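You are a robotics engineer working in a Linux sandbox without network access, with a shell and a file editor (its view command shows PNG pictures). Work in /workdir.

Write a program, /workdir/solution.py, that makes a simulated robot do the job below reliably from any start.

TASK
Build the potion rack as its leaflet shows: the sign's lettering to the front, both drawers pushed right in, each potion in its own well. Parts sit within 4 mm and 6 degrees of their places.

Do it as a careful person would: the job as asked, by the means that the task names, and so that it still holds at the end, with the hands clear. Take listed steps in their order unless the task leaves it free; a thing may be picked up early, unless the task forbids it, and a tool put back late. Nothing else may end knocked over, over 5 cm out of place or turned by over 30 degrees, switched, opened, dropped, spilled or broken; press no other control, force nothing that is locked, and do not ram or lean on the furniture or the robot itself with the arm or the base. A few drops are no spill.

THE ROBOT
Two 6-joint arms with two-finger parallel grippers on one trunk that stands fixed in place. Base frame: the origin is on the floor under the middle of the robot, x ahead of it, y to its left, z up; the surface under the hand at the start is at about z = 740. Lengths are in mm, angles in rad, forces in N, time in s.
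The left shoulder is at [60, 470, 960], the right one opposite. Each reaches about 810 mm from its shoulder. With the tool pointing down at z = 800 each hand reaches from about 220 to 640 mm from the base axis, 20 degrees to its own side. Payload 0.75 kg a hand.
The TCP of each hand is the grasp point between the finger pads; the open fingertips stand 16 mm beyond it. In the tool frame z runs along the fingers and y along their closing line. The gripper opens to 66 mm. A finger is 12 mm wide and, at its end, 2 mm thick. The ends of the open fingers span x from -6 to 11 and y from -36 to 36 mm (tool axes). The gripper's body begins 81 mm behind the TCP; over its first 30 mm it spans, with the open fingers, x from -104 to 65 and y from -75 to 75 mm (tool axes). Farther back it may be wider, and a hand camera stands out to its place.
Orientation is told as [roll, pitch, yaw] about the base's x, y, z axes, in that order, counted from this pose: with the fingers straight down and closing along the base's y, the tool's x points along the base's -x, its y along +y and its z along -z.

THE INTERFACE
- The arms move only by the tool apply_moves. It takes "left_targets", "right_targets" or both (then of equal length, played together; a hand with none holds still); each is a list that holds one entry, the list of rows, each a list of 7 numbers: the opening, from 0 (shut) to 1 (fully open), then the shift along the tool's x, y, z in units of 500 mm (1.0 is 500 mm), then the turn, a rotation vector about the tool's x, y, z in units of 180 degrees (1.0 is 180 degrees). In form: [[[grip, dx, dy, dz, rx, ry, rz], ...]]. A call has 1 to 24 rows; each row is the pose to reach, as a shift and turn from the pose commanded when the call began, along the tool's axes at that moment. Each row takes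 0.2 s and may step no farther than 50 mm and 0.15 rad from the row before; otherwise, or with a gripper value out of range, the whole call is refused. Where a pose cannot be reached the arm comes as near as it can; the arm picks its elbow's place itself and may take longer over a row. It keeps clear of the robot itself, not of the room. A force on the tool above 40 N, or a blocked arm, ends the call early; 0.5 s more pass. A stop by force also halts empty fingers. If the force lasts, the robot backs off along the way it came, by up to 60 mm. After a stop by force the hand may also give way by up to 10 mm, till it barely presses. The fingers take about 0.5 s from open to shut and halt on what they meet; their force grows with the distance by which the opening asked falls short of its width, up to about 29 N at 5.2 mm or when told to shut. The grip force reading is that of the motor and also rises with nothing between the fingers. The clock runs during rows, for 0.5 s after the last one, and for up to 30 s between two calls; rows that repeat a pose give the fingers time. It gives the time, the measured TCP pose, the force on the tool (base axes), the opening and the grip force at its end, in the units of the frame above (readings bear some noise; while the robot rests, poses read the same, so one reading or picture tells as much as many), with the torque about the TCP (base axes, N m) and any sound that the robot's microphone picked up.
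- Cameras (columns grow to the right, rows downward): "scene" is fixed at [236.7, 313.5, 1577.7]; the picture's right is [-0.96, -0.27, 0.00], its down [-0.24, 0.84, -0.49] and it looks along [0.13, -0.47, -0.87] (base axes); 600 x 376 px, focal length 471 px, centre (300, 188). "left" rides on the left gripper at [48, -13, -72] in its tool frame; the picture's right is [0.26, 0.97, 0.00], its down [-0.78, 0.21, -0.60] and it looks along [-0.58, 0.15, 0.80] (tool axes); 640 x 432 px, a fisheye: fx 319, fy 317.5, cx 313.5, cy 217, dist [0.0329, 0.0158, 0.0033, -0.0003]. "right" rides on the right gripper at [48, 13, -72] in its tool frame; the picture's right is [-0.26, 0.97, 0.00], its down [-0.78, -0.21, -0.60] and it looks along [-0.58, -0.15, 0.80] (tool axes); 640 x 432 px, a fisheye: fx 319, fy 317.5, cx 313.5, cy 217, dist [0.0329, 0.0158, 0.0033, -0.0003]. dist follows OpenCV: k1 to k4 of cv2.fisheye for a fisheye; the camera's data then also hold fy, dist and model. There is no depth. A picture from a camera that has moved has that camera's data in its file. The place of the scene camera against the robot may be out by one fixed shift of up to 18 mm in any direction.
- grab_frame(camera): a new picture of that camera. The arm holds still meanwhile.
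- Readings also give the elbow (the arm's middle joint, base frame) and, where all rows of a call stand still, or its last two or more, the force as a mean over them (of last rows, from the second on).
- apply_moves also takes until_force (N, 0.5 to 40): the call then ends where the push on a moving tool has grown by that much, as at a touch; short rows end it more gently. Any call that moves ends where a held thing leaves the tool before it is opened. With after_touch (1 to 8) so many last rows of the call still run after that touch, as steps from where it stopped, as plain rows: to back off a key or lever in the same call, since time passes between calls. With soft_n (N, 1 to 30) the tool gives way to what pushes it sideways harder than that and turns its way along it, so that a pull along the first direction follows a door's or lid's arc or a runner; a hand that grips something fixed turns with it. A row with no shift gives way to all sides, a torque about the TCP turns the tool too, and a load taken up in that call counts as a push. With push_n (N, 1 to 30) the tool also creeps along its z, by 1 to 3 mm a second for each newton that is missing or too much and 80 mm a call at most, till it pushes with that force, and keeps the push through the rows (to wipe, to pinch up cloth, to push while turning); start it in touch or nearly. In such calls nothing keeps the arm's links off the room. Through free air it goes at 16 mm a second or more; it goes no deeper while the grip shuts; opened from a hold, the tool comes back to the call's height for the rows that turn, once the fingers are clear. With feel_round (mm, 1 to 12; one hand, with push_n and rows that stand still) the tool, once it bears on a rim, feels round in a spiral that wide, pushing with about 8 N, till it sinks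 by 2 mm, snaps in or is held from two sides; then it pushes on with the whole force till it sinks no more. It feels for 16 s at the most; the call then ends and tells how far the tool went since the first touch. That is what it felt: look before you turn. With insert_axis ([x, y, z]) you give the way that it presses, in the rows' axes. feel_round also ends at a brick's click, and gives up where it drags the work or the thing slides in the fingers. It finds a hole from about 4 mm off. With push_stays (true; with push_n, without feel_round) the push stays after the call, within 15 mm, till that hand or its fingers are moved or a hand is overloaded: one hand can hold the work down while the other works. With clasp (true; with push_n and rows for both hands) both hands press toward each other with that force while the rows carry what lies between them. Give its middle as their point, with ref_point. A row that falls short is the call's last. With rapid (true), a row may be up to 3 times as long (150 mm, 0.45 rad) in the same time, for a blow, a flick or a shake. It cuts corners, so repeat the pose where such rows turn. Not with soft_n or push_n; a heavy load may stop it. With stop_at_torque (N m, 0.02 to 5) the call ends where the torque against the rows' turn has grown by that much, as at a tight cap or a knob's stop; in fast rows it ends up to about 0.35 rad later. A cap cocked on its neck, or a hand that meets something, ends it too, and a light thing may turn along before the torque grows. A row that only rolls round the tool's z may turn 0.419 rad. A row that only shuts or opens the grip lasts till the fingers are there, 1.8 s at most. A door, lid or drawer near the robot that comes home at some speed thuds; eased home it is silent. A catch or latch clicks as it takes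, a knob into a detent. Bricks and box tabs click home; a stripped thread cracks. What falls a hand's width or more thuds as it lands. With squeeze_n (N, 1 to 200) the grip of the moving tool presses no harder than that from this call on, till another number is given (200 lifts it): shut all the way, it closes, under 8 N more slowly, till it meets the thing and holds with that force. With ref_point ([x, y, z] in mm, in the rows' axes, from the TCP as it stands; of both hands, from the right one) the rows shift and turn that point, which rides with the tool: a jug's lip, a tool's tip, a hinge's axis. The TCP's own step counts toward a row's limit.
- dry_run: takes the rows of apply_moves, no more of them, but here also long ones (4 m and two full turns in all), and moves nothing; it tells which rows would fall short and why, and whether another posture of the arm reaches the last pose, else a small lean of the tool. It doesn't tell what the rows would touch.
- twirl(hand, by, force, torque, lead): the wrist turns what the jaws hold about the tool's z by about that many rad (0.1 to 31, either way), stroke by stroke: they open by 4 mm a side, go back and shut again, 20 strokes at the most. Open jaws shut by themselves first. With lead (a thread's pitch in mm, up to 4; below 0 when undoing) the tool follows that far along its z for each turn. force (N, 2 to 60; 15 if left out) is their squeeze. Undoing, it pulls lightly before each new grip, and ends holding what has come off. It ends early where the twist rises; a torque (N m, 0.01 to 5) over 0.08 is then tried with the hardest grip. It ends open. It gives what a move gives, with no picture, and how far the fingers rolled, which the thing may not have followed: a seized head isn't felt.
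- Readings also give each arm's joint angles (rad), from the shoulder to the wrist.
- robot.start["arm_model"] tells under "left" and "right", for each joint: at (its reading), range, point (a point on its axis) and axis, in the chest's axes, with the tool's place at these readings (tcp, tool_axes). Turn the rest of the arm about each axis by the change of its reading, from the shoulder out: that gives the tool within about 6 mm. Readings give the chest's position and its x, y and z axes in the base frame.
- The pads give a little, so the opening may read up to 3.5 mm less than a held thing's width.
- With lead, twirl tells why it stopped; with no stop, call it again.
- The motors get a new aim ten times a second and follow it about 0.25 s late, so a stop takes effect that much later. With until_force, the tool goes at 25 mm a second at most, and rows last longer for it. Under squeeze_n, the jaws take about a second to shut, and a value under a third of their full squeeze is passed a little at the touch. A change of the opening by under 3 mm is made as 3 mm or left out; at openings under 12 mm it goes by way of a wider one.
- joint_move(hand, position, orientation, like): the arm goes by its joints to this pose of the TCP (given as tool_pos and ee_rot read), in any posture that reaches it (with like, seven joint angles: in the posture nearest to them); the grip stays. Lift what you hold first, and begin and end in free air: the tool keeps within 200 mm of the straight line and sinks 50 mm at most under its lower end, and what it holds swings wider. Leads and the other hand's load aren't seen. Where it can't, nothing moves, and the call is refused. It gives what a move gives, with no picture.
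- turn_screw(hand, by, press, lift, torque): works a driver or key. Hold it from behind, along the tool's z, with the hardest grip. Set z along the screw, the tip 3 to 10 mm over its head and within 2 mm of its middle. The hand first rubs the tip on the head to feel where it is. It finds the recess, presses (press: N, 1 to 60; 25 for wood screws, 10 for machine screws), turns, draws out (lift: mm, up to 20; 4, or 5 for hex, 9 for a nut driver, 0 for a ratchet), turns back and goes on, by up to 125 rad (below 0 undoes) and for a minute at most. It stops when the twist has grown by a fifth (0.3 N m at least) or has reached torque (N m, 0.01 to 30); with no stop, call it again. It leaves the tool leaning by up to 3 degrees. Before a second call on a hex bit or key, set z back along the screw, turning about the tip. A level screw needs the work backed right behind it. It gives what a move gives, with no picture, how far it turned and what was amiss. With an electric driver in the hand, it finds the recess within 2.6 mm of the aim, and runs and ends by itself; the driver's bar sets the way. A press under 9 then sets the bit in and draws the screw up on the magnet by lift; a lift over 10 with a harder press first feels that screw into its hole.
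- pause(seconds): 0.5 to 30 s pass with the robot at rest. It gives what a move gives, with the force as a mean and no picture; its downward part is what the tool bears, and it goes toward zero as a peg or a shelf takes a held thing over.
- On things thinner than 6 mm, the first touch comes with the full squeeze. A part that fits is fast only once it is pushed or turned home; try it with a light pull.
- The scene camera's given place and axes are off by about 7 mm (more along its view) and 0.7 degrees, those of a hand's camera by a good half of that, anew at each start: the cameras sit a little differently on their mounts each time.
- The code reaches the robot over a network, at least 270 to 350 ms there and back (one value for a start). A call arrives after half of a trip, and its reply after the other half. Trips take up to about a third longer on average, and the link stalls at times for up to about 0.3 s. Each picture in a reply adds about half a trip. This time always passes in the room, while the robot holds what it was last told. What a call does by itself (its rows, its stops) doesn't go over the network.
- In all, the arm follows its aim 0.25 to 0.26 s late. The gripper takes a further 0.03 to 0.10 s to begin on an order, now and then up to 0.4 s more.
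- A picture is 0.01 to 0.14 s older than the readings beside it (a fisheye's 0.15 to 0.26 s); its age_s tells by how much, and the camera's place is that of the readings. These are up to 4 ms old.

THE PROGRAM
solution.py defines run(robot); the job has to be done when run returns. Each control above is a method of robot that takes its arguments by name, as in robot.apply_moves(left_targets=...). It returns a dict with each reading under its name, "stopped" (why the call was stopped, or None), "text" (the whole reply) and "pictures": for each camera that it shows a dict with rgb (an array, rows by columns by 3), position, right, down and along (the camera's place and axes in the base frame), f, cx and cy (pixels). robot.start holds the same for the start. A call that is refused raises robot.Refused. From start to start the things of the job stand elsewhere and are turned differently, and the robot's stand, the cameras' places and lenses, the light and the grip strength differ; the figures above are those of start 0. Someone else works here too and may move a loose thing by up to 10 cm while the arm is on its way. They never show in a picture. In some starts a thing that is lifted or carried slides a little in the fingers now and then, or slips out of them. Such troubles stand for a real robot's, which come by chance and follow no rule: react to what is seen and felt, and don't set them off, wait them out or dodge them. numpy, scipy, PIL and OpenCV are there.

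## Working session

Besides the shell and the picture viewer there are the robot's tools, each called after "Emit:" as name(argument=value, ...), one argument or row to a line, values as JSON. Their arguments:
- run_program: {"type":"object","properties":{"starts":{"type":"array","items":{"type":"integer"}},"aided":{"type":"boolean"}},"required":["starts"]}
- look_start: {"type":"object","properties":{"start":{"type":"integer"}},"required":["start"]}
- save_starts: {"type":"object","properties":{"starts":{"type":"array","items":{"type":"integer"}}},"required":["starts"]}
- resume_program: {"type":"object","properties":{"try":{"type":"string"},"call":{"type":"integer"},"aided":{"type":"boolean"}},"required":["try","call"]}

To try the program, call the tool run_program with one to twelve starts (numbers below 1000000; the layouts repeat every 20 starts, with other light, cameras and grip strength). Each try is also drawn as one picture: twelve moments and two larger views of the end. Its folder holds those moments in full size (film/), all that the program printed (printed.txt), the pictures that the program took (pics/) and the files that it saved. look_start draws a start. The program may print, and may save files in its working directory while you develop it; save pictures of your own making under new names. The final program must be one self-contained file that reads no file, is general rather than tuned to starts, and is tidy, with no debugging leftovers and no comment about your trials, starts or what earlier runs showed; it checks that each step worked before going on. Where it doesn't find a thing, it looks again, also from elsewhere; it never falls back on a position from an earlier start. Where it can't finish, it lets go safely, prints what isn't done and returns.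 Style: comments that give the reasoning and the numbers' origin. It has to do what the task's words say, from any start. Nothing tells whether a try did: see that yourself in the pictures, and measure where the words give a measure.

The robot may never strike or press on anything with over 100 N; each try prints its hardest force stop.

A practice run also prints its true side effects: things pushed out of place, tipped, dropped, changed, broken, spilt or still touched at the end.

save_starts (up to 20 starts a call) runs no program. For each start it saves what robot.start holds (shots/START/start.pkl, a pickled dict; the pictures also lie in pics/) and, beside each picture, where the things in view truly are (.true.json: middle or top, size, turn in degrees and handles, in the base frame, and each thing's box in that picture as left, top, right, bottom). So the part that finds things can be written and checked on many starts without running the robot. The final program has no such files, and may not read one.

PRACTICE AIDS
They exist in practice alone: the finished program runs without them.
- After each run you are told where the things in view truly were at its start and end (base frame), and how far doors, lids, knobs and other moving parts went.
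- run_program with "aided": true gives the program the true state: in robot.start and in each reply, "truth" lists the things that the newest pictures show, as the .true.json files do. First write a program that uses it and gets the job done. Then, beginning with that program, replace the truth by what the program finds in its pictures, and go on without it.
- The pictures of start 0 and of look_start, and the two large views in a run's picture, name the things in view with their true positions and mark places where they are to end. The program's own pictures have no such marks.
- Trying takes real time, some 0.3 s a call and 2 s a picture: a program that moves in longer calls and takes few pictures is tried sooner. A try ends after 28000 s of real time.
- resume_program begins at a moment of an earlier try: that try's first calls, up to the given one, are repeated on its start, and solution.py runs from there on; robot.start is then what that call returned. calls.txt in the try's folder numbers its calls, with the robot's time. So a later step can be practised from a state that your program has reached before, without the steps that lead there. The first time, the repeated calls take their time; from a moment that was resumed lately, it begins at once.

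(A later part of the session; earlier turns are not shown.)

```bash
cd /workdir && ls && wc -l src/*.py exp/*.py
```

```text
exp
pics
py
runs
shots
solution.py
src
start0
tmp
tools
   141 src/a_geom.py
   246 src/b_shapes.py
   384 src/c_vision.py
   196 src/d_arm.py
   173 src/e_bench.py
   181 src/f_plan.py
   191 src/g_route.py
   114 src/h_places.py
   162 src/i_act.py
   207 src/j_find.py
   159 src/k_seat.py
   176 src/l_stock.py
   176 src/m_job.py
    11 exp/all1.py
    19 exp/ctl.py
   150 exp/dev.py
     6 exp/one.py
    12 exp/plates.py
    20 exp/probe.py
    37 exp/side1.py
    13 exp/signlook.py
     3 exp/snap.py
    13 exp/survey.py
     6 exp/trace.py
  2796 total
```

```bash
cd /workdir && cat src/a_geom.py src/b_shapes.py
```

```text
import collections
import functools
import itertools

import cv2
import numpy as np
from scipy.ndimage import gaussian_filter
from scipy.spatial.transform import Rotation

# ----------------------------------------------------------------------------
# Poses (4 x 4 matrices, mm) and the arms' kinematics
# ----------------------------------------------------------------------------

DEG = np.pi / 180
EX, EY, EZ = np.eye(3)
RANDOM = np.random.default_rng(0)
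FINGERS_DOWN = np.diag([-1.0, 1.0, -1.0])  # the tool's axes at roll = pitch = yaw = 0


def rot(vector):
    return cv2.Rodrigues(np.asarray(vector, float))[0]


def rotvec(matrix):
    return Rotation.from_matrix(matrix).as_rotvec()


def pose(at=(0, 0, 0), axes=None):
    result = np.eye(4)
    result[:3, 3] = at
    if axes is not None:
        result[:3, :3] = axes
    return result


def shift(x=0.0, y=0.0, z=0.0):
    return pose((x, y, z))


def turn(axis, degrees):
    return pose(axes=rot(np.asarray(axis) * degrees * DEG))


def inv(a):
    return pose(-a[:3, :3].T @ a[:3, 3], a[:3, :3].T)


def apply(a, points):
    return np.asarray(points) @ a[:3, :3].T + a[:3, 3]


def from_twist(twist):
    """The pose of a shift (mm) and a rotation vector (rad)."""
    return pose(twist[:3], rot(twist[3:]))


def to_twist(a):
    return np.concatenate([a[:3, 3], rotvec(a[:3, :3])])


def twist_map(frame):
    """Turns a small twist in a frame's axes into the same motion in the axes in which the frame is given."""
    axes = frame[:3, :3]
    return np.block([[axes, np.cross(frame[:3, 3], axes.T).T], [0 * axes, axes]])


def apart(a, b):
    """Distance (mm) and angle (degrees) between two poses."""
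    twist = to_twist(inv(a) @ b)
    return np.linalg.norm(twist[:3]), np.linalg.norm(twist[3:]) / DEG


def between(a, b, share):
    """The pose that share of the way along the straight line from a to b."""
    return a @ from_twist(to_twist(inv(a) @ b) * share)


def unit(vectors):
    return vectors / (np.linalg.norm(vectors, axis=-1, keepdims=True) + 1e-12)


def squared_up(axes):
    """The rotation nearest to a matrix of rounded axes."""
    left, _, right = np.linalg.svd(axes)
    return left @ right


# Link lengths as they follow from the joints' points in robot.start["arm_model"].
UPPER_ARM, UPPER_ARM_KINK = np.hypot(300, 60), np.arctan2(60, 300)
FOREARM, HAND = 300.0, 199.8


class Kinematics:
    """Waist, shoulder, elbow, forearm roll, wrist pitch and wrist roll of one arm."""

    def __init__(self, model, chest):
        self.shoulder = np.asarray(chest, float) + model["point"][1]
        self.hand_sign = np.sign(model["axis"][0][2])  # the left arm is the right one's mirror image
        self.limits = np.delete(np.array(model["range"]), 2, axis=0)  # the third joint is a dummy

    def frames(self, q):
        """The joints' points and axes (6 x 3 each) and the tool's pose."""
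        sign = self.hand_sign
        waist = rot(EZ * sign * q[0])
        elbow = self.shoulder + waist @ rot(EY * (q[1] + UPPER_ARM_KINK)) @ EZ * UPPER_ARM
        forearm = waist @ rot(EY * (q[1] + q[2]))
        wrist = elbow + forearm[:, 2] * FOREARM
        rolled = forearm @ rot(EZ * sign * q[3])
        tool = rolled @ rot(EY * q[4]) @ rot(EZ * sign * q[5])
        points = np.array([self.shoulder, self.shoulder, elbow, wrist, wrist, wrist])
        axes = np.array([EZ * sign, waist[:, 1], waist[:, 1], forearm[:, 2] * sign, rolled[:, 1], tool[:, 2] * sign])
        return points, axes, pose(wrist + tool[:, 2] * HAND, tool)

    def tool(self, q):
        return self.frames(q)[2]

    def jacobian(self, q):
        """The tool's twist, in its own axes, for each joint's turn."""
        points, axes, tool = self.frames(q)
        return np.hstack([np.cross(axes, tool[:3, 3] - points) @ tool[:3, :3], axes @ tool[:3, :3]]).T

    def stretch(self, tools):
        """How far the wrist is from the shoulder; the straight arm gives 606 mm."""
        return np.linalg.norm(tools[..., :3, 3] - HAND * tools[..., :3, 2] - self.shoulder, axis=-1)

    def joints(self, tools):
        """The elbow-up joint angles for one pose or a stack of poses."""
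        wrist = tools[..., :3, 3] - HAND * tools[..., :3, 2] - self.shoulder
        heading = np.arctan2(wrist[..., 1], wrist[..., 0])
        cosine = ((wrist ** 2).sum(-1) - UPPER_ARM ** 2 - FOREARM ** 2) / (2 * UPPER_ARM * FOREARM)
        bend = np.arccos(np.clip(cosine, -1, 1))
        lean = (np.arctan2(np.hypot(wrist[..., 0], wrist[..., 1]), wrist[..., 2])
                - np.arctan2(FOREARM * np.sin(bend), UPPER_ARM + FOREARM * np.cos(bend)))
        (ch, sh), (cp, sp) = ((np.cos(angle), np.sin(angle)) for angle in (heading, lean + bend))
        forearm_axes = np.stack([ch * cp, sh * cp, -sp, -sh, ch, 0 * ch, ch * sp, sh * sp, cp], -1)
        hand = forearm_axes.reshape(*heading.shape, 3, 3) @ tools[..., :3, :3]
        sign = self.hand_sign
        return np.stack([sign * heading, lean - UPPER_ARM_KINK, bend + UPPER_ARM_KINK,
                         sign * np.arctan2(hand[..., 1, 2], hand[..., 0, 2]),
                         np.arccos(np.clip(hand[..., 2, 2], -1, 1)),
                         sign * np.arctan2(hand[..., 2, 1], -hand[..., 2, 0])], -1)
from a_geom import *

# ----------------------------------------------------------------------------
# Shapes of the kit and of the gripper, built from convex solids
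# ----------------------------------------------------------------------------

# Colours of faces that look up and of upright ones, as the hand cameras show them in neutral
# light. Slots and wells are drawn as flat patches of their own, darker colour.
COLOURS = {
    "board": ((202, 151, 92), (110, 75, 38)),
    "mat": ((108, 152, 113), (108, 152, 113)),
    "bench": ((222, 180, 120), (130, 100, 62)),
    "plinth": ((209, 143, 98), (95, 52, 26)),
    "slot": ((62, 32, 20), (62, 32, 20)),
    "green": ((92, 128, 92), (50, 72, 45)),
    "wood": ((248, 206, 143), (132, 99, 58)),
    "floor": ((190, 157, 111), (132, 99, 58)),
    "hole": ((80, 57, 32), (80, 57, 32)),
    "well": ((155, 122, 80), (155, 122, 80)),
    "purple": ((150, 110, 175), (72, 43, 76)),
    "sign": ((105, 98, 88), (45, 34, 25)),
    "label": ((200, 165, 105), (142, 112, 72)),
    "cork": ((218, 168, 102), (148, 106, 56)),
    "red potion": ((195, 48, 35), (143, 38, 22)),
    "yellow potion": ((232, 183, 30), (170, 125, 18)),
    "green potion": ((68, 158, 52), (55, 105, 30)),
    "blue potion": ((62, 95, 180), (56, 66, 115)),
    "black": ((45, 42, 40), (35, 32, 30)),
}
MATERIAL = {name: index for index, name in enumerate(COLOURS)}
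PATCH = 0.02  # thickness of a flat patch: it only has to win against the face under it


def box(x, y, z, material):
    """A solid is two or more rings of corners, joined point by point, and a material."""
    ring = [(x[0], y[0]), (x[1], y[0]), (x[1], y[1]), (x[0], y[1])]
    return [(*p, z[0]) for p in ring], [(*p, z[1]) for p in ring], material


def about(middle, width):
    return middle - width / 2, middle + width / 2


def lathe(profile, material, at=(0, 0), corners=20):
    """A solid of revolution about z, from pairs of radius and height."""
    angles = np.arange(corners) * 2 * np.pi / corners
    ring = np.stack([np.cos(angles), np.sin(angles), 0 * angles], 1)
    return *(ring * radius + (*at, z) for radius, z in profile), material


def moved(where, solid):
    return *(apply(where, ring) for ring in solid[:-1]), solid[-1]


class Shape:
    """A rigid thing: its faces' planes, for rays and clearances, and sample points along its edges.

    Rough solids hide what lies behind them and are kept clear of, but their edges are not measured.
    """

    def __init__(self, solids, rough=(), spacing=3.0):
        planes, first, materials, corners, edges, wires = [], [], [], [], [], []
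        for index, (*rings, material) in enumerate([*solids, *rough]):
            points, start = np.vstack(rings).astype(float), len(corners)
            numbers = np.arange(len(points)).reshape(len(rings), -1).tolist()
            faces = [numbers[0], numbers[-1]]
            faces += [[a[k - 1], a[k], b[k], b[k - 1]] for a, b in zip(numbers, numbers[1:]) for k in range(len(a))]
            first.append(len(planes))
            materials.append(MATERIAL[material])
            corners.extend(points)
            bordering = {}
            for face in faces:
                middle = points[face].mean(0)
                normal = unit(np.cross(points[face] - middle, np.roll(points[face], -1, 0) - middle).sum(0))
                normal *= np.sign(normal @ (middle - points.mean(0)))
                planes.append([*normal, -normal @ middle])
                for pair in zip(face, face[1:] + face[:1]):
                    bordering.setdefault(tuple(sorted(pair)), []).append(normal)
            for (a, b), normals in bordering.items():
                length = np.linalg.norm(points[a] - points[b])
                wires.extend(np.linspace(points[a], points[b], int(length / 7) + 2))
                samples = int(min(length / spacing, 10 + length / (3 * spacing)) + 0.5) if index < len(solids) else 0
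                edges += [(start + a, start + b, (k + 0.5) / samples, index, *normals[0], *normals[1])
                          for k in range(samples)]
        self.planes, self.first = np.array(planes), np.array(first)
        self.materials, self.corners = np.array(materials), np.array(corners)
        self.wires = np.array(wires)[np.unique(np.round(np.array(wires) / 3), axis=0, return_index=True)[1]]
        self.is_rough = np.arange(len(first)) >= len(solids)
        self.low, self.high = self.corners.min(0), self.corners.max(0)
        self.middle, self.radius = (self.low + self.high) / 2, np.linalg.norm(self.high - self.low) / 2
        edges = np.array(edges).reshape(-1, 10)
        self._set_edges(edges)
        self._set_edges(edges[self._showing(edges[:, 3].astype(int))])

    def _set_edges(self, edges):
        self.edges = edges
        a, b = self.corners[edges[:, 0].astype(int)], self.corners[edges[:, 1].astype(int)]
        self.points, self.tangents = a + (b - a) * edges[:, 2:3], unit(b - a)
        self.normals = edges[:, 4:7], edges[:, 7:10]

    def _showing(self, owners):
        """Drops the seams where two solids of one material merge into a flat face."""
        first, second = self.normals
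        filled = np.ones(len(owners), int)
        for a, b in (1, 1), (1, -1), (-1, 1):
            inside = self.gaps(self.points + 0.004 * (a * first + b * second)) < 0
            filled += (inside & (self.materials == self.materials[owners, None])).any(1)
        return filled % 2 == 1

    def gaps(self, points):
        """Each point's distance from each solid (never overrated); below 0 inside it."""
        return np.maximum.reduceat(points @ self.planes[:, :3].T + self.planes[:, 3], self.first, axis=1)

    def cast(self, origin, rays):
        """The depth at which each ray enters the shape, the solid and the face's normal there."""
        slope = rays.astype(np.float32) @ self.planes[:, :3].T.astype(np.float32)
        slope[slope == 0] = 1e-9
        depth = -(self.planes[:, :3] @ origin + self.planes[:, 3]).astype(np.float32) / slope
        entries = np.where(slope < 0, depth, -np.inf)
        enter = np.maximum.reduceat(entries, self.first, axis=1)
        leave = np.minimum.reduceat(np.where(slope > 0, depth, np.inf), self.first, axis=1)
        enter[(enter > leave) | (enter < 0)] = np.inf
        solid = enter.argmin(1)
        nearest = enter[np.arange(len(rays)), solid]
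        return nearest, solid, self.planes[(entries == nearest[:, None]).argmax(1), :3]


# All of the kit's measures were taken from close hand-camera pictures. Every part is described
# as it stands in the finished rack: x to the back, y to the left, z up from its lowest face.

PLAY = 0.8  # by so much slots, holes and wells are wider than what goes into them
PLATE = 8.0  # thickness of the sides and the divider
PLINTH_TOP = 20.0
SIDE_Y, WELL_Y = 66.0, 28.0
WELL_FLOOR = 5.0  # the wood left under a well


def plinth_solids():
    """Three slots take the plates' tabs, and a rib stops the drawers."""
    patch = PLINTH_TOP, PLINTH_TOP + PATCH
    return [box((-80, 80), (-95, 95), (0, PLINTH_TOP), "plinth"),
            box((23, 28), (-58, 58), (PLINTH_TOP, 30), "plinth"),
            box(about(-13, 44 + PLAY), about(0, PLATE + PLAY), patch, "slot"),
            *(box(about(5, 70 + PLAY), about(y, PLATE + PLAY), patch, "slot") for y in (-SIDE_Y, SIDE_Y))]


def side_solids():
    """The tab, two steps and the post, then the treads' two pegs and the prongs of the sign's fork."""
    outline = (((-36, 34), (0, 14)), ((-56, -12), (14, 50)), ((-12, 32), (14, 92)), ((32, 56), (14, 152)),
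               ((-42, -28), (50, 62)), ((2, 16), (92, 104)), ((32, 40.6), (152, 164)), ((47.4, 56), (152, 164)))
    return [box(x, about(0, PLATE), z, "green") for x, z in outline]


def divider_solids():
    return [box((-22, 22), about(0, PLATE), (0, 14), "green"), box((-35, 35), about(0, PLATE), (14, 49), "green")]


def tread_solids():
    top, bottom = (14, 14 + PATCH), (-PATCH, 0)
    return [box((-21, 21), (-83, 83), (0, 14), "wood"),
            *(box(about(0, 14 + PLAY), about(y, PLATE + PLAY), z, "hole")
              for y in (-SIDE_Y, SIDE_Y) for z in (top, bottom)),
            *(lathe([(11.8, z) for z in top], "well", (0, y), 12) for y in (-WELL_Y, WELL_Y))]


def sign_solids():
    """The top is half an ellipse. Two notches straddle the sides' posts."""
    angles = np.linspace(0, np.pi, 11)
    outline = [(88, 8), *zip(88 * np.cos(angles), 25.5 + 14.5 * np.sin(angles)), (-88, 8)]
    notch = about(SIDE_Y, PLATE + PLAY)
    return [([(-3, y, z) for y, z in outline], [(3, y, z) for y, z in outline], "sign"),
            *(box((-3, 3), y, (0, 8), "sign") for y in ((-88, -notch[1]), (-notch[0], notch[0]), (notch[1], 88))),
            box((-3 - PATCH, -3), (-55, 55), (5, 32), "label")]


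def drawer_solids():
    """Three walls, the floor, the front and its knob."""
    forward = shift(z=18) @ turn(EY, 90)
    return [box((-25, 42.5), (-28.5, -25.5), (0, 31), "wood"),
            box((-25, 42.5), (25.5, 28.5), (0, 31), "wood"),
            box((39.5, 42.5), (-25.5, 25.5), (0, 31), "wood"),
            box((-25, 39.5), (-25.5, 25.5), (0, 3.5), "floor"),
            box((-29.7, -25), (-28.5, 28.5), (0, 34), "purple"),
            moved(forward, lathe(((6, -42.5), (6, -36)), "wood", corners=14)),
            moved(forward, lathe(((3, -36), (3, -29.7)), "wood", corners=12))]


def potion_solids(name):
    """Body, neck, lip and cork."""
    return [lathe(((11, 0), (11, 28), (9.1, 32.8), (6, 36.5), (4.3, 37.6)), name),
            lathe(((4.3, 37.6), (4.3, 42.9)), name, corners=14),
            lathe(((4.3, 42.9), (5.6, 43.7)), name, corners=14),
            lathe(((3.5, 43.7), (4.3, 50)), "cork", corners=14)]


# The pairs of rails on the board: the plate that they hold upright, their middle, its yaw and their length.
RAILS = (("side", 30, 244, 90, 80), ("side", 90, 256, 90, 80), ("divider", 60, 148, 0, 52), ("sign", 93, -222, 0, 180))


def board_solids():
    """The board, with its rails and the stops at the plinth's corners."""
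    rails = []
    for name, x, y, yaw, length in RAILS:
        where, half = shift(x, y) @ turn(EZ, yaw + 90 * (name == "sign")), 6 if name == "sign" else 7
        rails += [moved(where, box(about(0, length), about(side * half, 5), (0, 12), "wood")) for side in (-1, 1)]
    stops = [box(about(x * 73, 28), about(y * 88, 28), (0, 8), "wood") for x in (-1, 1) for y in (-1, 1)]
    return [box((-175, 125), (-330, 330), (-8, 0), "board")], rails + stops


def unexplored_solids():
    """Where loose parts may stand before they have been seen; a side, the tallest, is 164 mm high."""
    return [box((-200, 140), (-360, 360), (0, 170), "wood")]


def ground_solids():
    return [box((-210, 160), (-270, 270), (-9, -8), "mat"), box((-230, 420), (-900, 550), (-50, -9), "bench")]


def surroundings_solids():
    """Room that is left alone, in the rack's frame: the bench, the leaflet's place and a towel's."""
    leaflet = [box((back, 420), (-480, 480), (z, z), "wood")[0] for back, z in ((140, -9), (280, 270))]
    return [box((-260, 420), (-700, 700), (-60, -9), "wood"), (*leaflet, "wood"), box((40, 240), (-640, -345), (-9, 70), "wood")]


def stand_solids():
    """The robot's own stand, from the shoulders, as dry runs tell it (115 mm ahead, 127 below), with 10 mm to spare."""
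    return [box((-400, 125), (-800, 800), (-300, -117), "black")]


def finger_solids(side):
    """One finger in the tool's frame with the gripper shut: the measured wedge and the rough rest."""
    def ring(x, y, z):
        return [(a, side * b, c) for a, b, c in box(x, y, (z, z), "black")[0]]

    end, middle = ring((-0.6, 9.3), (-0.3, 1.3), 16), ring((-13.2, 16.8), (3.1, 15.9), -20)
    knuckle = ring((-27, 27), (5, 27), -50)
    return [(end, middle, "black")], [(middle, knuckle, "black"),
                                      (ring((-31, 33), (5, 29), -50), ring((-31, 33), (5, 29), -81), "black")]


def palm_solids(hand_sign):
    """Crossbar, wrist, the large camera block and the small camera, in the tool's frame."""
    return [box((-36, 26), (-75, 75), (-112, -81), "black"),
            box((-36, 32), (-30, 30), (-225, -112), "black"),
            box((-106, -36), (-34, 34), (-138, -86), "black"),
            box((26, 66), about(13 * hand_sign, 26), (-98, -70), "black")]
```

```bash
cd /workdir && cat src/m_job.py exp/dev.py
```

```text
from l_stock import *

# ----------------------------------------------------------------------------
# The job
# ----------------------------------------------------------------------------


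def departure(part, place):
    """How far a part's middle is from its place (mm) and by how much it is turned (degrees).

    What the rack itself rules out is the pictures' error and doesn't count: no part sinks below its place,
    and a drawer in its bay can only be too far out.
    """
    relative = inv(place.plinth.pose @ place.local) @ part.pose
    off = apply(relative, part.shape.middle) - part.shape.middle
    off[2] -= np.clip(off[2], -3, 0)
    turned = min(apart(twin, relative)[1] for twin in symmetries_of(part.name))
    if part.kind == "potion":
        turned = np.arccos(min(relative[2, 2], 1)) / DEG
    if in_bay(part, place):
        return max(-off[0], 0), 0.0
    return np.linalg.norm(off), turned


def sits(part, place):
    """Well inside the task's 4 mm and 6 degrees, which leaves room for the pictures' error."""
    return not part.doubtful and max(np.divide(departure(part, place), (2.8, 4.5))) < 1


def in_bay(part, place):
    off = to_twist(inv(place.pose) @ part.pose)
    return part.kind == "drawer" and (np.abs(off + (25, 0, 0, 0, 0, 0)) < (31, 6, 5, 0.12, 0.12, 0.2)).all()


def measure(bench, part, views):
    """Measures a part in the rack without taking for granted that it sits: a wedged one looks much the same."""
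    middle = shift(*part.shape.middle)
    count, share = refit(part, views, bench.things, spread(2, 2, middle), spread(2.5, 5, middle), 7)
    # In plain view, a plate has over nine tenths of its edge points, and the other parts have seven tenths.
    part.doubtful = count >= 20 and share < (0.8 if count >= 70 and part.kind not in STANDS_ALONE else 0.45)
    part.lay(part.pose, 1, 1)


def look_at_rack(bench, arms, target, side):
    """A view from the front and from one side, as a list that is empty if no hand gets there."""
    arm = go_to_see(bench, arms, target, (1, 0.6 * side, -1), 240)
    return [bench.look(arm)] if arm else []


def sits_from_two_sides(bench, part, place):
    views, arm = [bench.last_view], min(bench.arms, key=lambda arm: apart(arm.hand.pose, place.pose)[0])
    views += look_at_rack(bench, [arm], apply(part.pose, part.shape.middle), arm.kinematics.hand_sign)
    measure(bench, part, views)
    return sits(part, place)


def settle_in(part, place):
    """From now on the part counts as built in."""
    part.relabel(min(symmetries_of(part.name), key=lambda twin: apart(part.pose @ twin, place.pose)[1]))
    place.part, part.place = part, place
    part.keep_to_place()


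def in_the_way(bench, part, place):
    """The other loose parts that lie in a place or in the way into it."""
    passing = [place.pose @ step for step in (*place.ways[0].steps, np.eye(4))]
    return [other for other in bench.parts if other is not part and not other.place
            and min(gap(part.shape, where, other.shape, other.pose) for where in passing) < 3]


def shift_aside(bench, parts):
    """Lays one of these parts down elsewhere, to clear a place or to come at it anew."""
    for arm in bench.arms:
        if arm.held:
            return lay_aside(bench, arm)
    for part in parts:
        for hold in pickups(bench, part, part.pose)[:1]:
            pick_up(bench, part, hold)
            return lay_aside(bench, hold.arm)
    raise Stuck(f"no hand can get at the {parts[0].name}")


def advance(bench, places):
    """Takes the next step toward filling one of these open places."""
    held = [arm.held for arm in bench.arms if arm.held]
    pairs = [(part, place) for place in places for part in held or bench.parts if part.name == place.name and not part.place]
    for part, place in pairs * (not held):
        if max(np.divide(departure(part, place), (8, 12))) < 1 and sits_from_two_sides(bench, part, place):
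            return settle_in(part, place)
        if part.doubtful:
            raise Mishap(f"the {part.name} doesn't look right")
        if in_bay(part, place):
            return push_drawer(bench, part, place)
    blockers = {pair: in_the_way(bench, *pair) for pair in pairs}
    options = [(route, *pair) for pair in pairs if not blockers[pair] and (route := plan_route(bench, *pair))]
    if not options:
        return shift_aside(bench, sum(blockers.values(), []) + [part for part, _ in pairs])
    # A part that has been taken before comes first, as it may lie awkwardly. Otherwise the easiest does.
    route, part, place = min(options, key=lambda option: (option[1].origin is None, option[0].flaw))
    arm = route.first.arm
    if not held:
        pick_up(bench, part, route.first)
        if has_slid(arm):
            return
    if route.seat:
        seat(bench, part, route.seat, place)
    elif route.taker:
        hand_over(bench, part, arm, route.taker, route.meeting)
    else:
        put_down(bench, arm, route.spot)


def inspect(bench, steps):
    """Measures what has been built afresh, from two sides. Gives the places whose parts don't sit.

    They count as open again, unless later steps have been built round them.
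    """
    middle, faulty = apply(bench.plinth.pose, (-10, 0, 80)), []
    views = look_at_rack(bench, bench.arms, middle, 1) + look_at_rack(bench, bench.arms, middle, -1)
    built = [[place for place in step if place.part] for step in steps]
    for k, place in ((k, place) for k, step in enumerate(built) for place in step):
        part, before = place.part, place.part.pose
        measure(bench, part, views)
        if not sits(part, place):
            faulty.append(place)
            if part.kind in ("sign", "drawer", "potion") or not any(built[k + 1:]):
                part.place = place.part = None
                continue
            part.local, part.doubtful = before, False
        part.keep_to_place()
    return faulty


def build(bench, steps):
    """Works through the leaflet's steps. After a mishap it takes stock and goes on from what it finds."""
    turns = collections.Counter()
    find_missing(bench, find_rack(bench))
    while True:
        places = tuple(next(filter(None, ([place for place in step if not place.part] for step in steps)), []))
        # A part takes up to five turns of this loop when all goes well. If it takes many more, the fault may lie in the rack.
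        turns[places] += 1
        if turns[places] > (35 if places else 5):
            raise Stuck("too many tries")
        try:
            take_stock(bench)
            if places and turns[places] % 9:
                advance(bench, places)
            elif not (faulty := inspect(bench, steps)) and not places:
                return
            elif not places and all(place.part for place in faulty):
                raise Stuck("not seen to sit: " + ", ".join(place.title for place in faulty))
        except Mishap as mishap:
            print(mishap)


def withdraw(bench):
    """Sets down whatever is still held, if possible where it was taken from, and takes the hands away."""
    for arm in bench.arms:
        for action in (lambda: get_clear(bench, arm), lambda: arm.held and put_down(bench, arm, arm.held.origin),
                       lambda: arm.held and lower_to_touch(arm), lambda: park(bench, arm)):
            try:
                action()
            except Mishap as mishap:
                print(mishap)


def run(robot):
    bench = Bench(robot)
    steps = leaflet_steps(bench.plinth)
    try:
        build(bench, steps)
    except (Stuck, Mishap) as reason:
        print("giving up:", reason)
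    withdraw(bench)
    undone = [place.title for step in steps for place in step if not place.part]
    print("not in place: " + ", ".join(undone) if undone else "the rack is built")
import pickle, time, traceback, builtins, sys, os
np.set_printoptions(precision=1,suppress=True,linewidth=200)
LOG=open('log.txt','w')
def log(*a): builtins.print(*a,file=LOG,flush=True)
def print(*a): builtins.print(f'[{DEV["calls"]}]',*a);log(f'[{DEV["calls"]}] !!',*a)
def P(x,y,z,r=0,p=0,w=0): return shift(x,y,z)@turn(EZ,w)@turn(EY,p)@turn(EX,r)@pose(axes=FINGERS_DOWN)
def tw(T): t=to_twist(T);return np.r_[t[:3],t[3:]/DEG]
def overlay(view,edges,scale=1.5):
    im=cv2.resize(np.clip(view.rgb[...,::-1],0,255).astype('u1'),None,fx=scale,fy=scale,interpolation=cv2.INTER_CUBIC)
    if edges is not None and len(edges.owner):
        off=edges.offsets();pl,w,_=edges.match(off,0.8)
        for p,ww in zip(edges.pixels+off[:,None]*edges.across,w):
            cv2.circle(im,tuple(((p+.5)*scale*16-8).astype(int)),16,(255,255,0) if ww>0.45 else (255,0,255),-1,cv2.LINE_AA,4)
    return im[::-1,::-1].copy() if view.bend is not None else im
DEV=dict(n=0,calls=0,truth=None,fit=None,P=None,seen={})
KIND={'stepped side':'side','drawer divider':'divider','bottle tread':'tread','herb drawer':'drawer','potions sign':'sign'}
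def truthpose(t): return shift(t['centre'][0],t['centre'][1],t['foot_top_z'][0])@turn(EZ,t['yaw']+90)
def _truth(T):
    DEV['truth']=T
    for t in T:
        if t['name']=='potion rack plinth': DEV['P']=truthpose(t)
class Spy:
    def __init__(s,robot): s.robot=robot;s.start=robot.start;s.Refused=robot.Refused;_truth(robot.start.get('truth') or [])
    def __getattr__(s,name):
        def call(**k):
            try: r=getattr(s.robot,name)(**k)
            except s.Refused as e: print('REFUSED',name,e);raise
            DEV['calls']+=1;DEV['reply']=r
            if r.get('truth'): _truth(r['truth'])
            if 'out of reach' in r.get('text',''): log('   SHORT',[l for l in r['text'].split('\n') if 'out of reach' in l])
            if r.get('stopped'): log('   STOPPED',DEV['calls'],r['stopped'])
            for l in r.get('text','').split('\n'):
                if 'sound' in l.lower() or 'heard' in l.lower(): log('   SOUND',DEV['calls'],l)
            return r
        return call
def after(cls,name,fn):
    old=getattr(cls,name)
    def new(self,*a,**k):
        r=old(self,*a,**k);fn(self,r,*a,**k);return r
    setattr(cls,name,new)
def announce(name,fn):
    old=globals()[name]
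    def new(*a,**k):
        log(f'[{DEV["calls"]}] {name}',fn(*a,**k));return old(*a,**k)
    globals()[name]=new
def _note(self,r,reply):
    q=np.delete(reply[self.name+'_joint angles'],2)
    if np.abs(q-self.q).max()>0.05: print('POSTURE DIFFERS',q.tolist(),self.q.round(3).tolist())
after(Arm,'note',_note)
_keep=Bench.keep
def keep(self,arm,fit):
    DEV['fit']=fit
    for e in fit.edges: cv2.imwrite(f'fit{DEV["calls"]:04d}.jpg',overlay(e.view,e),[cv2.IMWRITE_JPEG_QUALITY,85])
    DEV['before']=arm.error.true_pose(arm.q);DEV['raw']={p:p.pose for p in self.parts};_keep(self,arm,fit)
Bench.keep=keep
def terr(b,part):
    T=[t for t in DEV['truth'] or [] if KIND.get(t['name'],t['name'])==part.name]
    if not T or DEV['P'] is None: return ''
    c=apply(DEV['P']@inv(b.plinth.pose)@part.pose,part.shape.middle);t=min(T,key=lambda t:np.linalg.norm(t['centre']-c));return f' err{c-t["centre"]}'
def _look(self,ok,arm,part=None,picture=None):
    f=DEV['fit'];S=lambda *p:'%d,%.2f'%f.support(*p)
    s=f'   look{DEV["calls"]} {arm.name[0]} marks={S(*self.landmarks)} hand{tw(inv(DEV["before"])@arm.hand.pose)}'
    if part:
        s+=f' {part.name}={S(part)}'
        if part.parent is arm.hand: s+=f' w={arm.width} slid{np.array(apart(arm.grasp.tool,inv(part.local)))}'
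        s+=f' at{tw(inv(self.plinth.pose)@part.pose)}'+terr(self,part)
    log(s,*[f'{p.name}:{S(p)}' for p in self.parts if p is not part and f.misses(p,0.5,15)],*['DOUBT:'+p.name for p in self.parts if p.doubtful])
after(Bench,'look',_look)
after(Seating,'lean',lambda self,r,*a,**k:log(f'      lean{DEV["calls"]} cmd{self.command} now{self.displacement} F{self.arm.force} depth {self.depth(self.displacement):.1f}'))
after(Seating,'run',lambda self,r:(log if r else print)('    seating',self.place.title,'->',r,self.displacement))
_sweep=Seating.sweep
def sweep(self,*a): log('    sweep',a,self.displacement);return _sweep(self,*a)
Seating.sweep=sweep
def desc(h,where=None):
    g=h.grasp;s=f"{h.arm.name[0].upper()} {h.flaw:.1f} p{g.pinch.round()}"
    if where is not None:
        T=where@h.twin@g.tool;s+=f" z{(T[:3,2]*10).round()} cam{(T[:3,0]*10).round()} str{h.arm.kinematics.stretch(T):.0f}"
    return s.replace('. ',' ').replace('.]',']').replace('  ',' ')
announce('pick_up',lambda b,p,h:f'{p.name} {desc(h,p.pose)}')
announce('seat',lambda b,p,h,pl:f'{pl.title} {desc(h,pl.pose)} pivot{h.way.pivot} entry{h.way.entry}')
announce('hand_over',lambda b,p,g,t,m:f'{p.name} {m[:3,3]} {desc(t,m)}')
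announce('put_down',lambda b,a,s:tw(s))
announce('push_drawer',lambda b,d,pl:pl.title)
announce('find_missing',lambda b,v=():[p.name for p in b.missing])
announce('settle_in',lambda p,pl:f'{pl.title} {tw(inv(pl.plinth.pose@pl.local)@p.pose)}')
announce('inspect',lambda b,pl:'')
announce('find_in_hand',lambda b,a:a.held.name)
_refit=refit
def refit(part,views,bodies,doubt,strays,count):
    t=time.time();a=part.pose;r=_refit(part,views,bodies,doubt,strays,count)
    if count>4: log(f'   refit {part.name} {len(views)} views %d,%.2f moved{tw(inv(a)@part.pose)}{terr(DEV["bench"],part)} {time.time()-t:.0f}s'%r)
    return r
after(Bench,'view',lambda self,r,*a,**k:DEV.update(bench=self))
_seek=seek
def seek(b,s,p,*a):
    t=time.time();r=_seek(b,s,p,*a);log(f'   seek {p.name} {a} {r} {tw(inv(b.plinth.pose)@p.pose) if r else ""}{terr(b,p) if r else ""} {time.time()-t:.0f}s');return r
seek.__name__='seek'
_sits=sits
def sits(p,pl):
    r=_sits(p,pl);o=tw(inv(pl.plinth.pose@pl.local)@p.pose)
    if np.abs(o[:3]).max()<15: log('   sits',pl.title,r,o)
    return r
after(Fit,'run',lambda self,r,**k:DEV.update(last=self))
class Pk(pickle.Pickler):
    def persistent_id(s,o):
        if isinstance(o,(Spy,View)): return ('robot',0)
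        if isinstance(o,Shape):
            for k,v in {**SHAPES,**FINGER_SHAPES}.items():
                if v is o: return ('shape',k)
    def reducer_override(s,o):
        if isinstance(o,type) and o.__module__==Bench.__module__ and o.__name__ in globals(): return eval,('__import__("builtins").CLASSES["%s"]'%o.__name__,)
        return NotImplemented
builtins.CLASSES=globals()
def checkpoint(b):
    with open(f'state{DEV["calls"]}.pkl','wb') as f: Pk(f).dump((b,DEV['calls'],DEV['P']))
def restore(robot,path):
    class Up(pickle.Unpickler):
        def persistent_load(s,p): return robot if p[0]=='robot' else {**SHAPES,**FINGER_SHAPES}[p[1]]
    b,DEV['calls'],DEV['P']=Up(open(path,'rb')).load()
    steps=leaflet_steps(b.plinth);places={p.title:p for s in steps for p in s}
    for p in b.parts:
        if p.place: p.place=places[p.place.title];p.place.part=p
    return b,steps
_stock=take_stock
def take_stock(b):
    if DEV.get('ck')!=DEV['calls']: checkpoint(b);DEV['ck']=DEV['calls'];log('== checkpoint',DEV['calls'])
    return _stock(b)
RESUME=None
_run=run
def run(robot):
    global Bench,leaflet_steps,find_rack,find_missing
    t0=time.time();robot=Spy(robot)
    try:
        if RESUME:
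            b,steps=restore(robot,RESUME);fm=find_missing
            find_rack=lambda b:'skip';find_missing=lambda b,v=():None if v=='skip' else fm(b,v)
            HOOK(b,steps) if 'HOOK' in globals() else None
            try: build(b,steps)
            except (Stuck,Mishap) as e: print('giving up',e)
            withdraw(b)
        else: _run(robot)
    except Exception: print(traceback.format_exc()[-1500:])
    print('real %.0f s'%(time.time()-t0))
_blook=Bench.look
def blook(self,arm,part=None,picture=None):
    if part is not None and part.parent is arm.hand:
        picture=picture or self.picture(arm)
        with open(f'snap{DEV["calls"]}.pkl','wb') as f: Pk(f).dump((self,DEV['truth'],DEV['P']))
    return _blook(self,arm,part,picture)
Bench.look=blook
```

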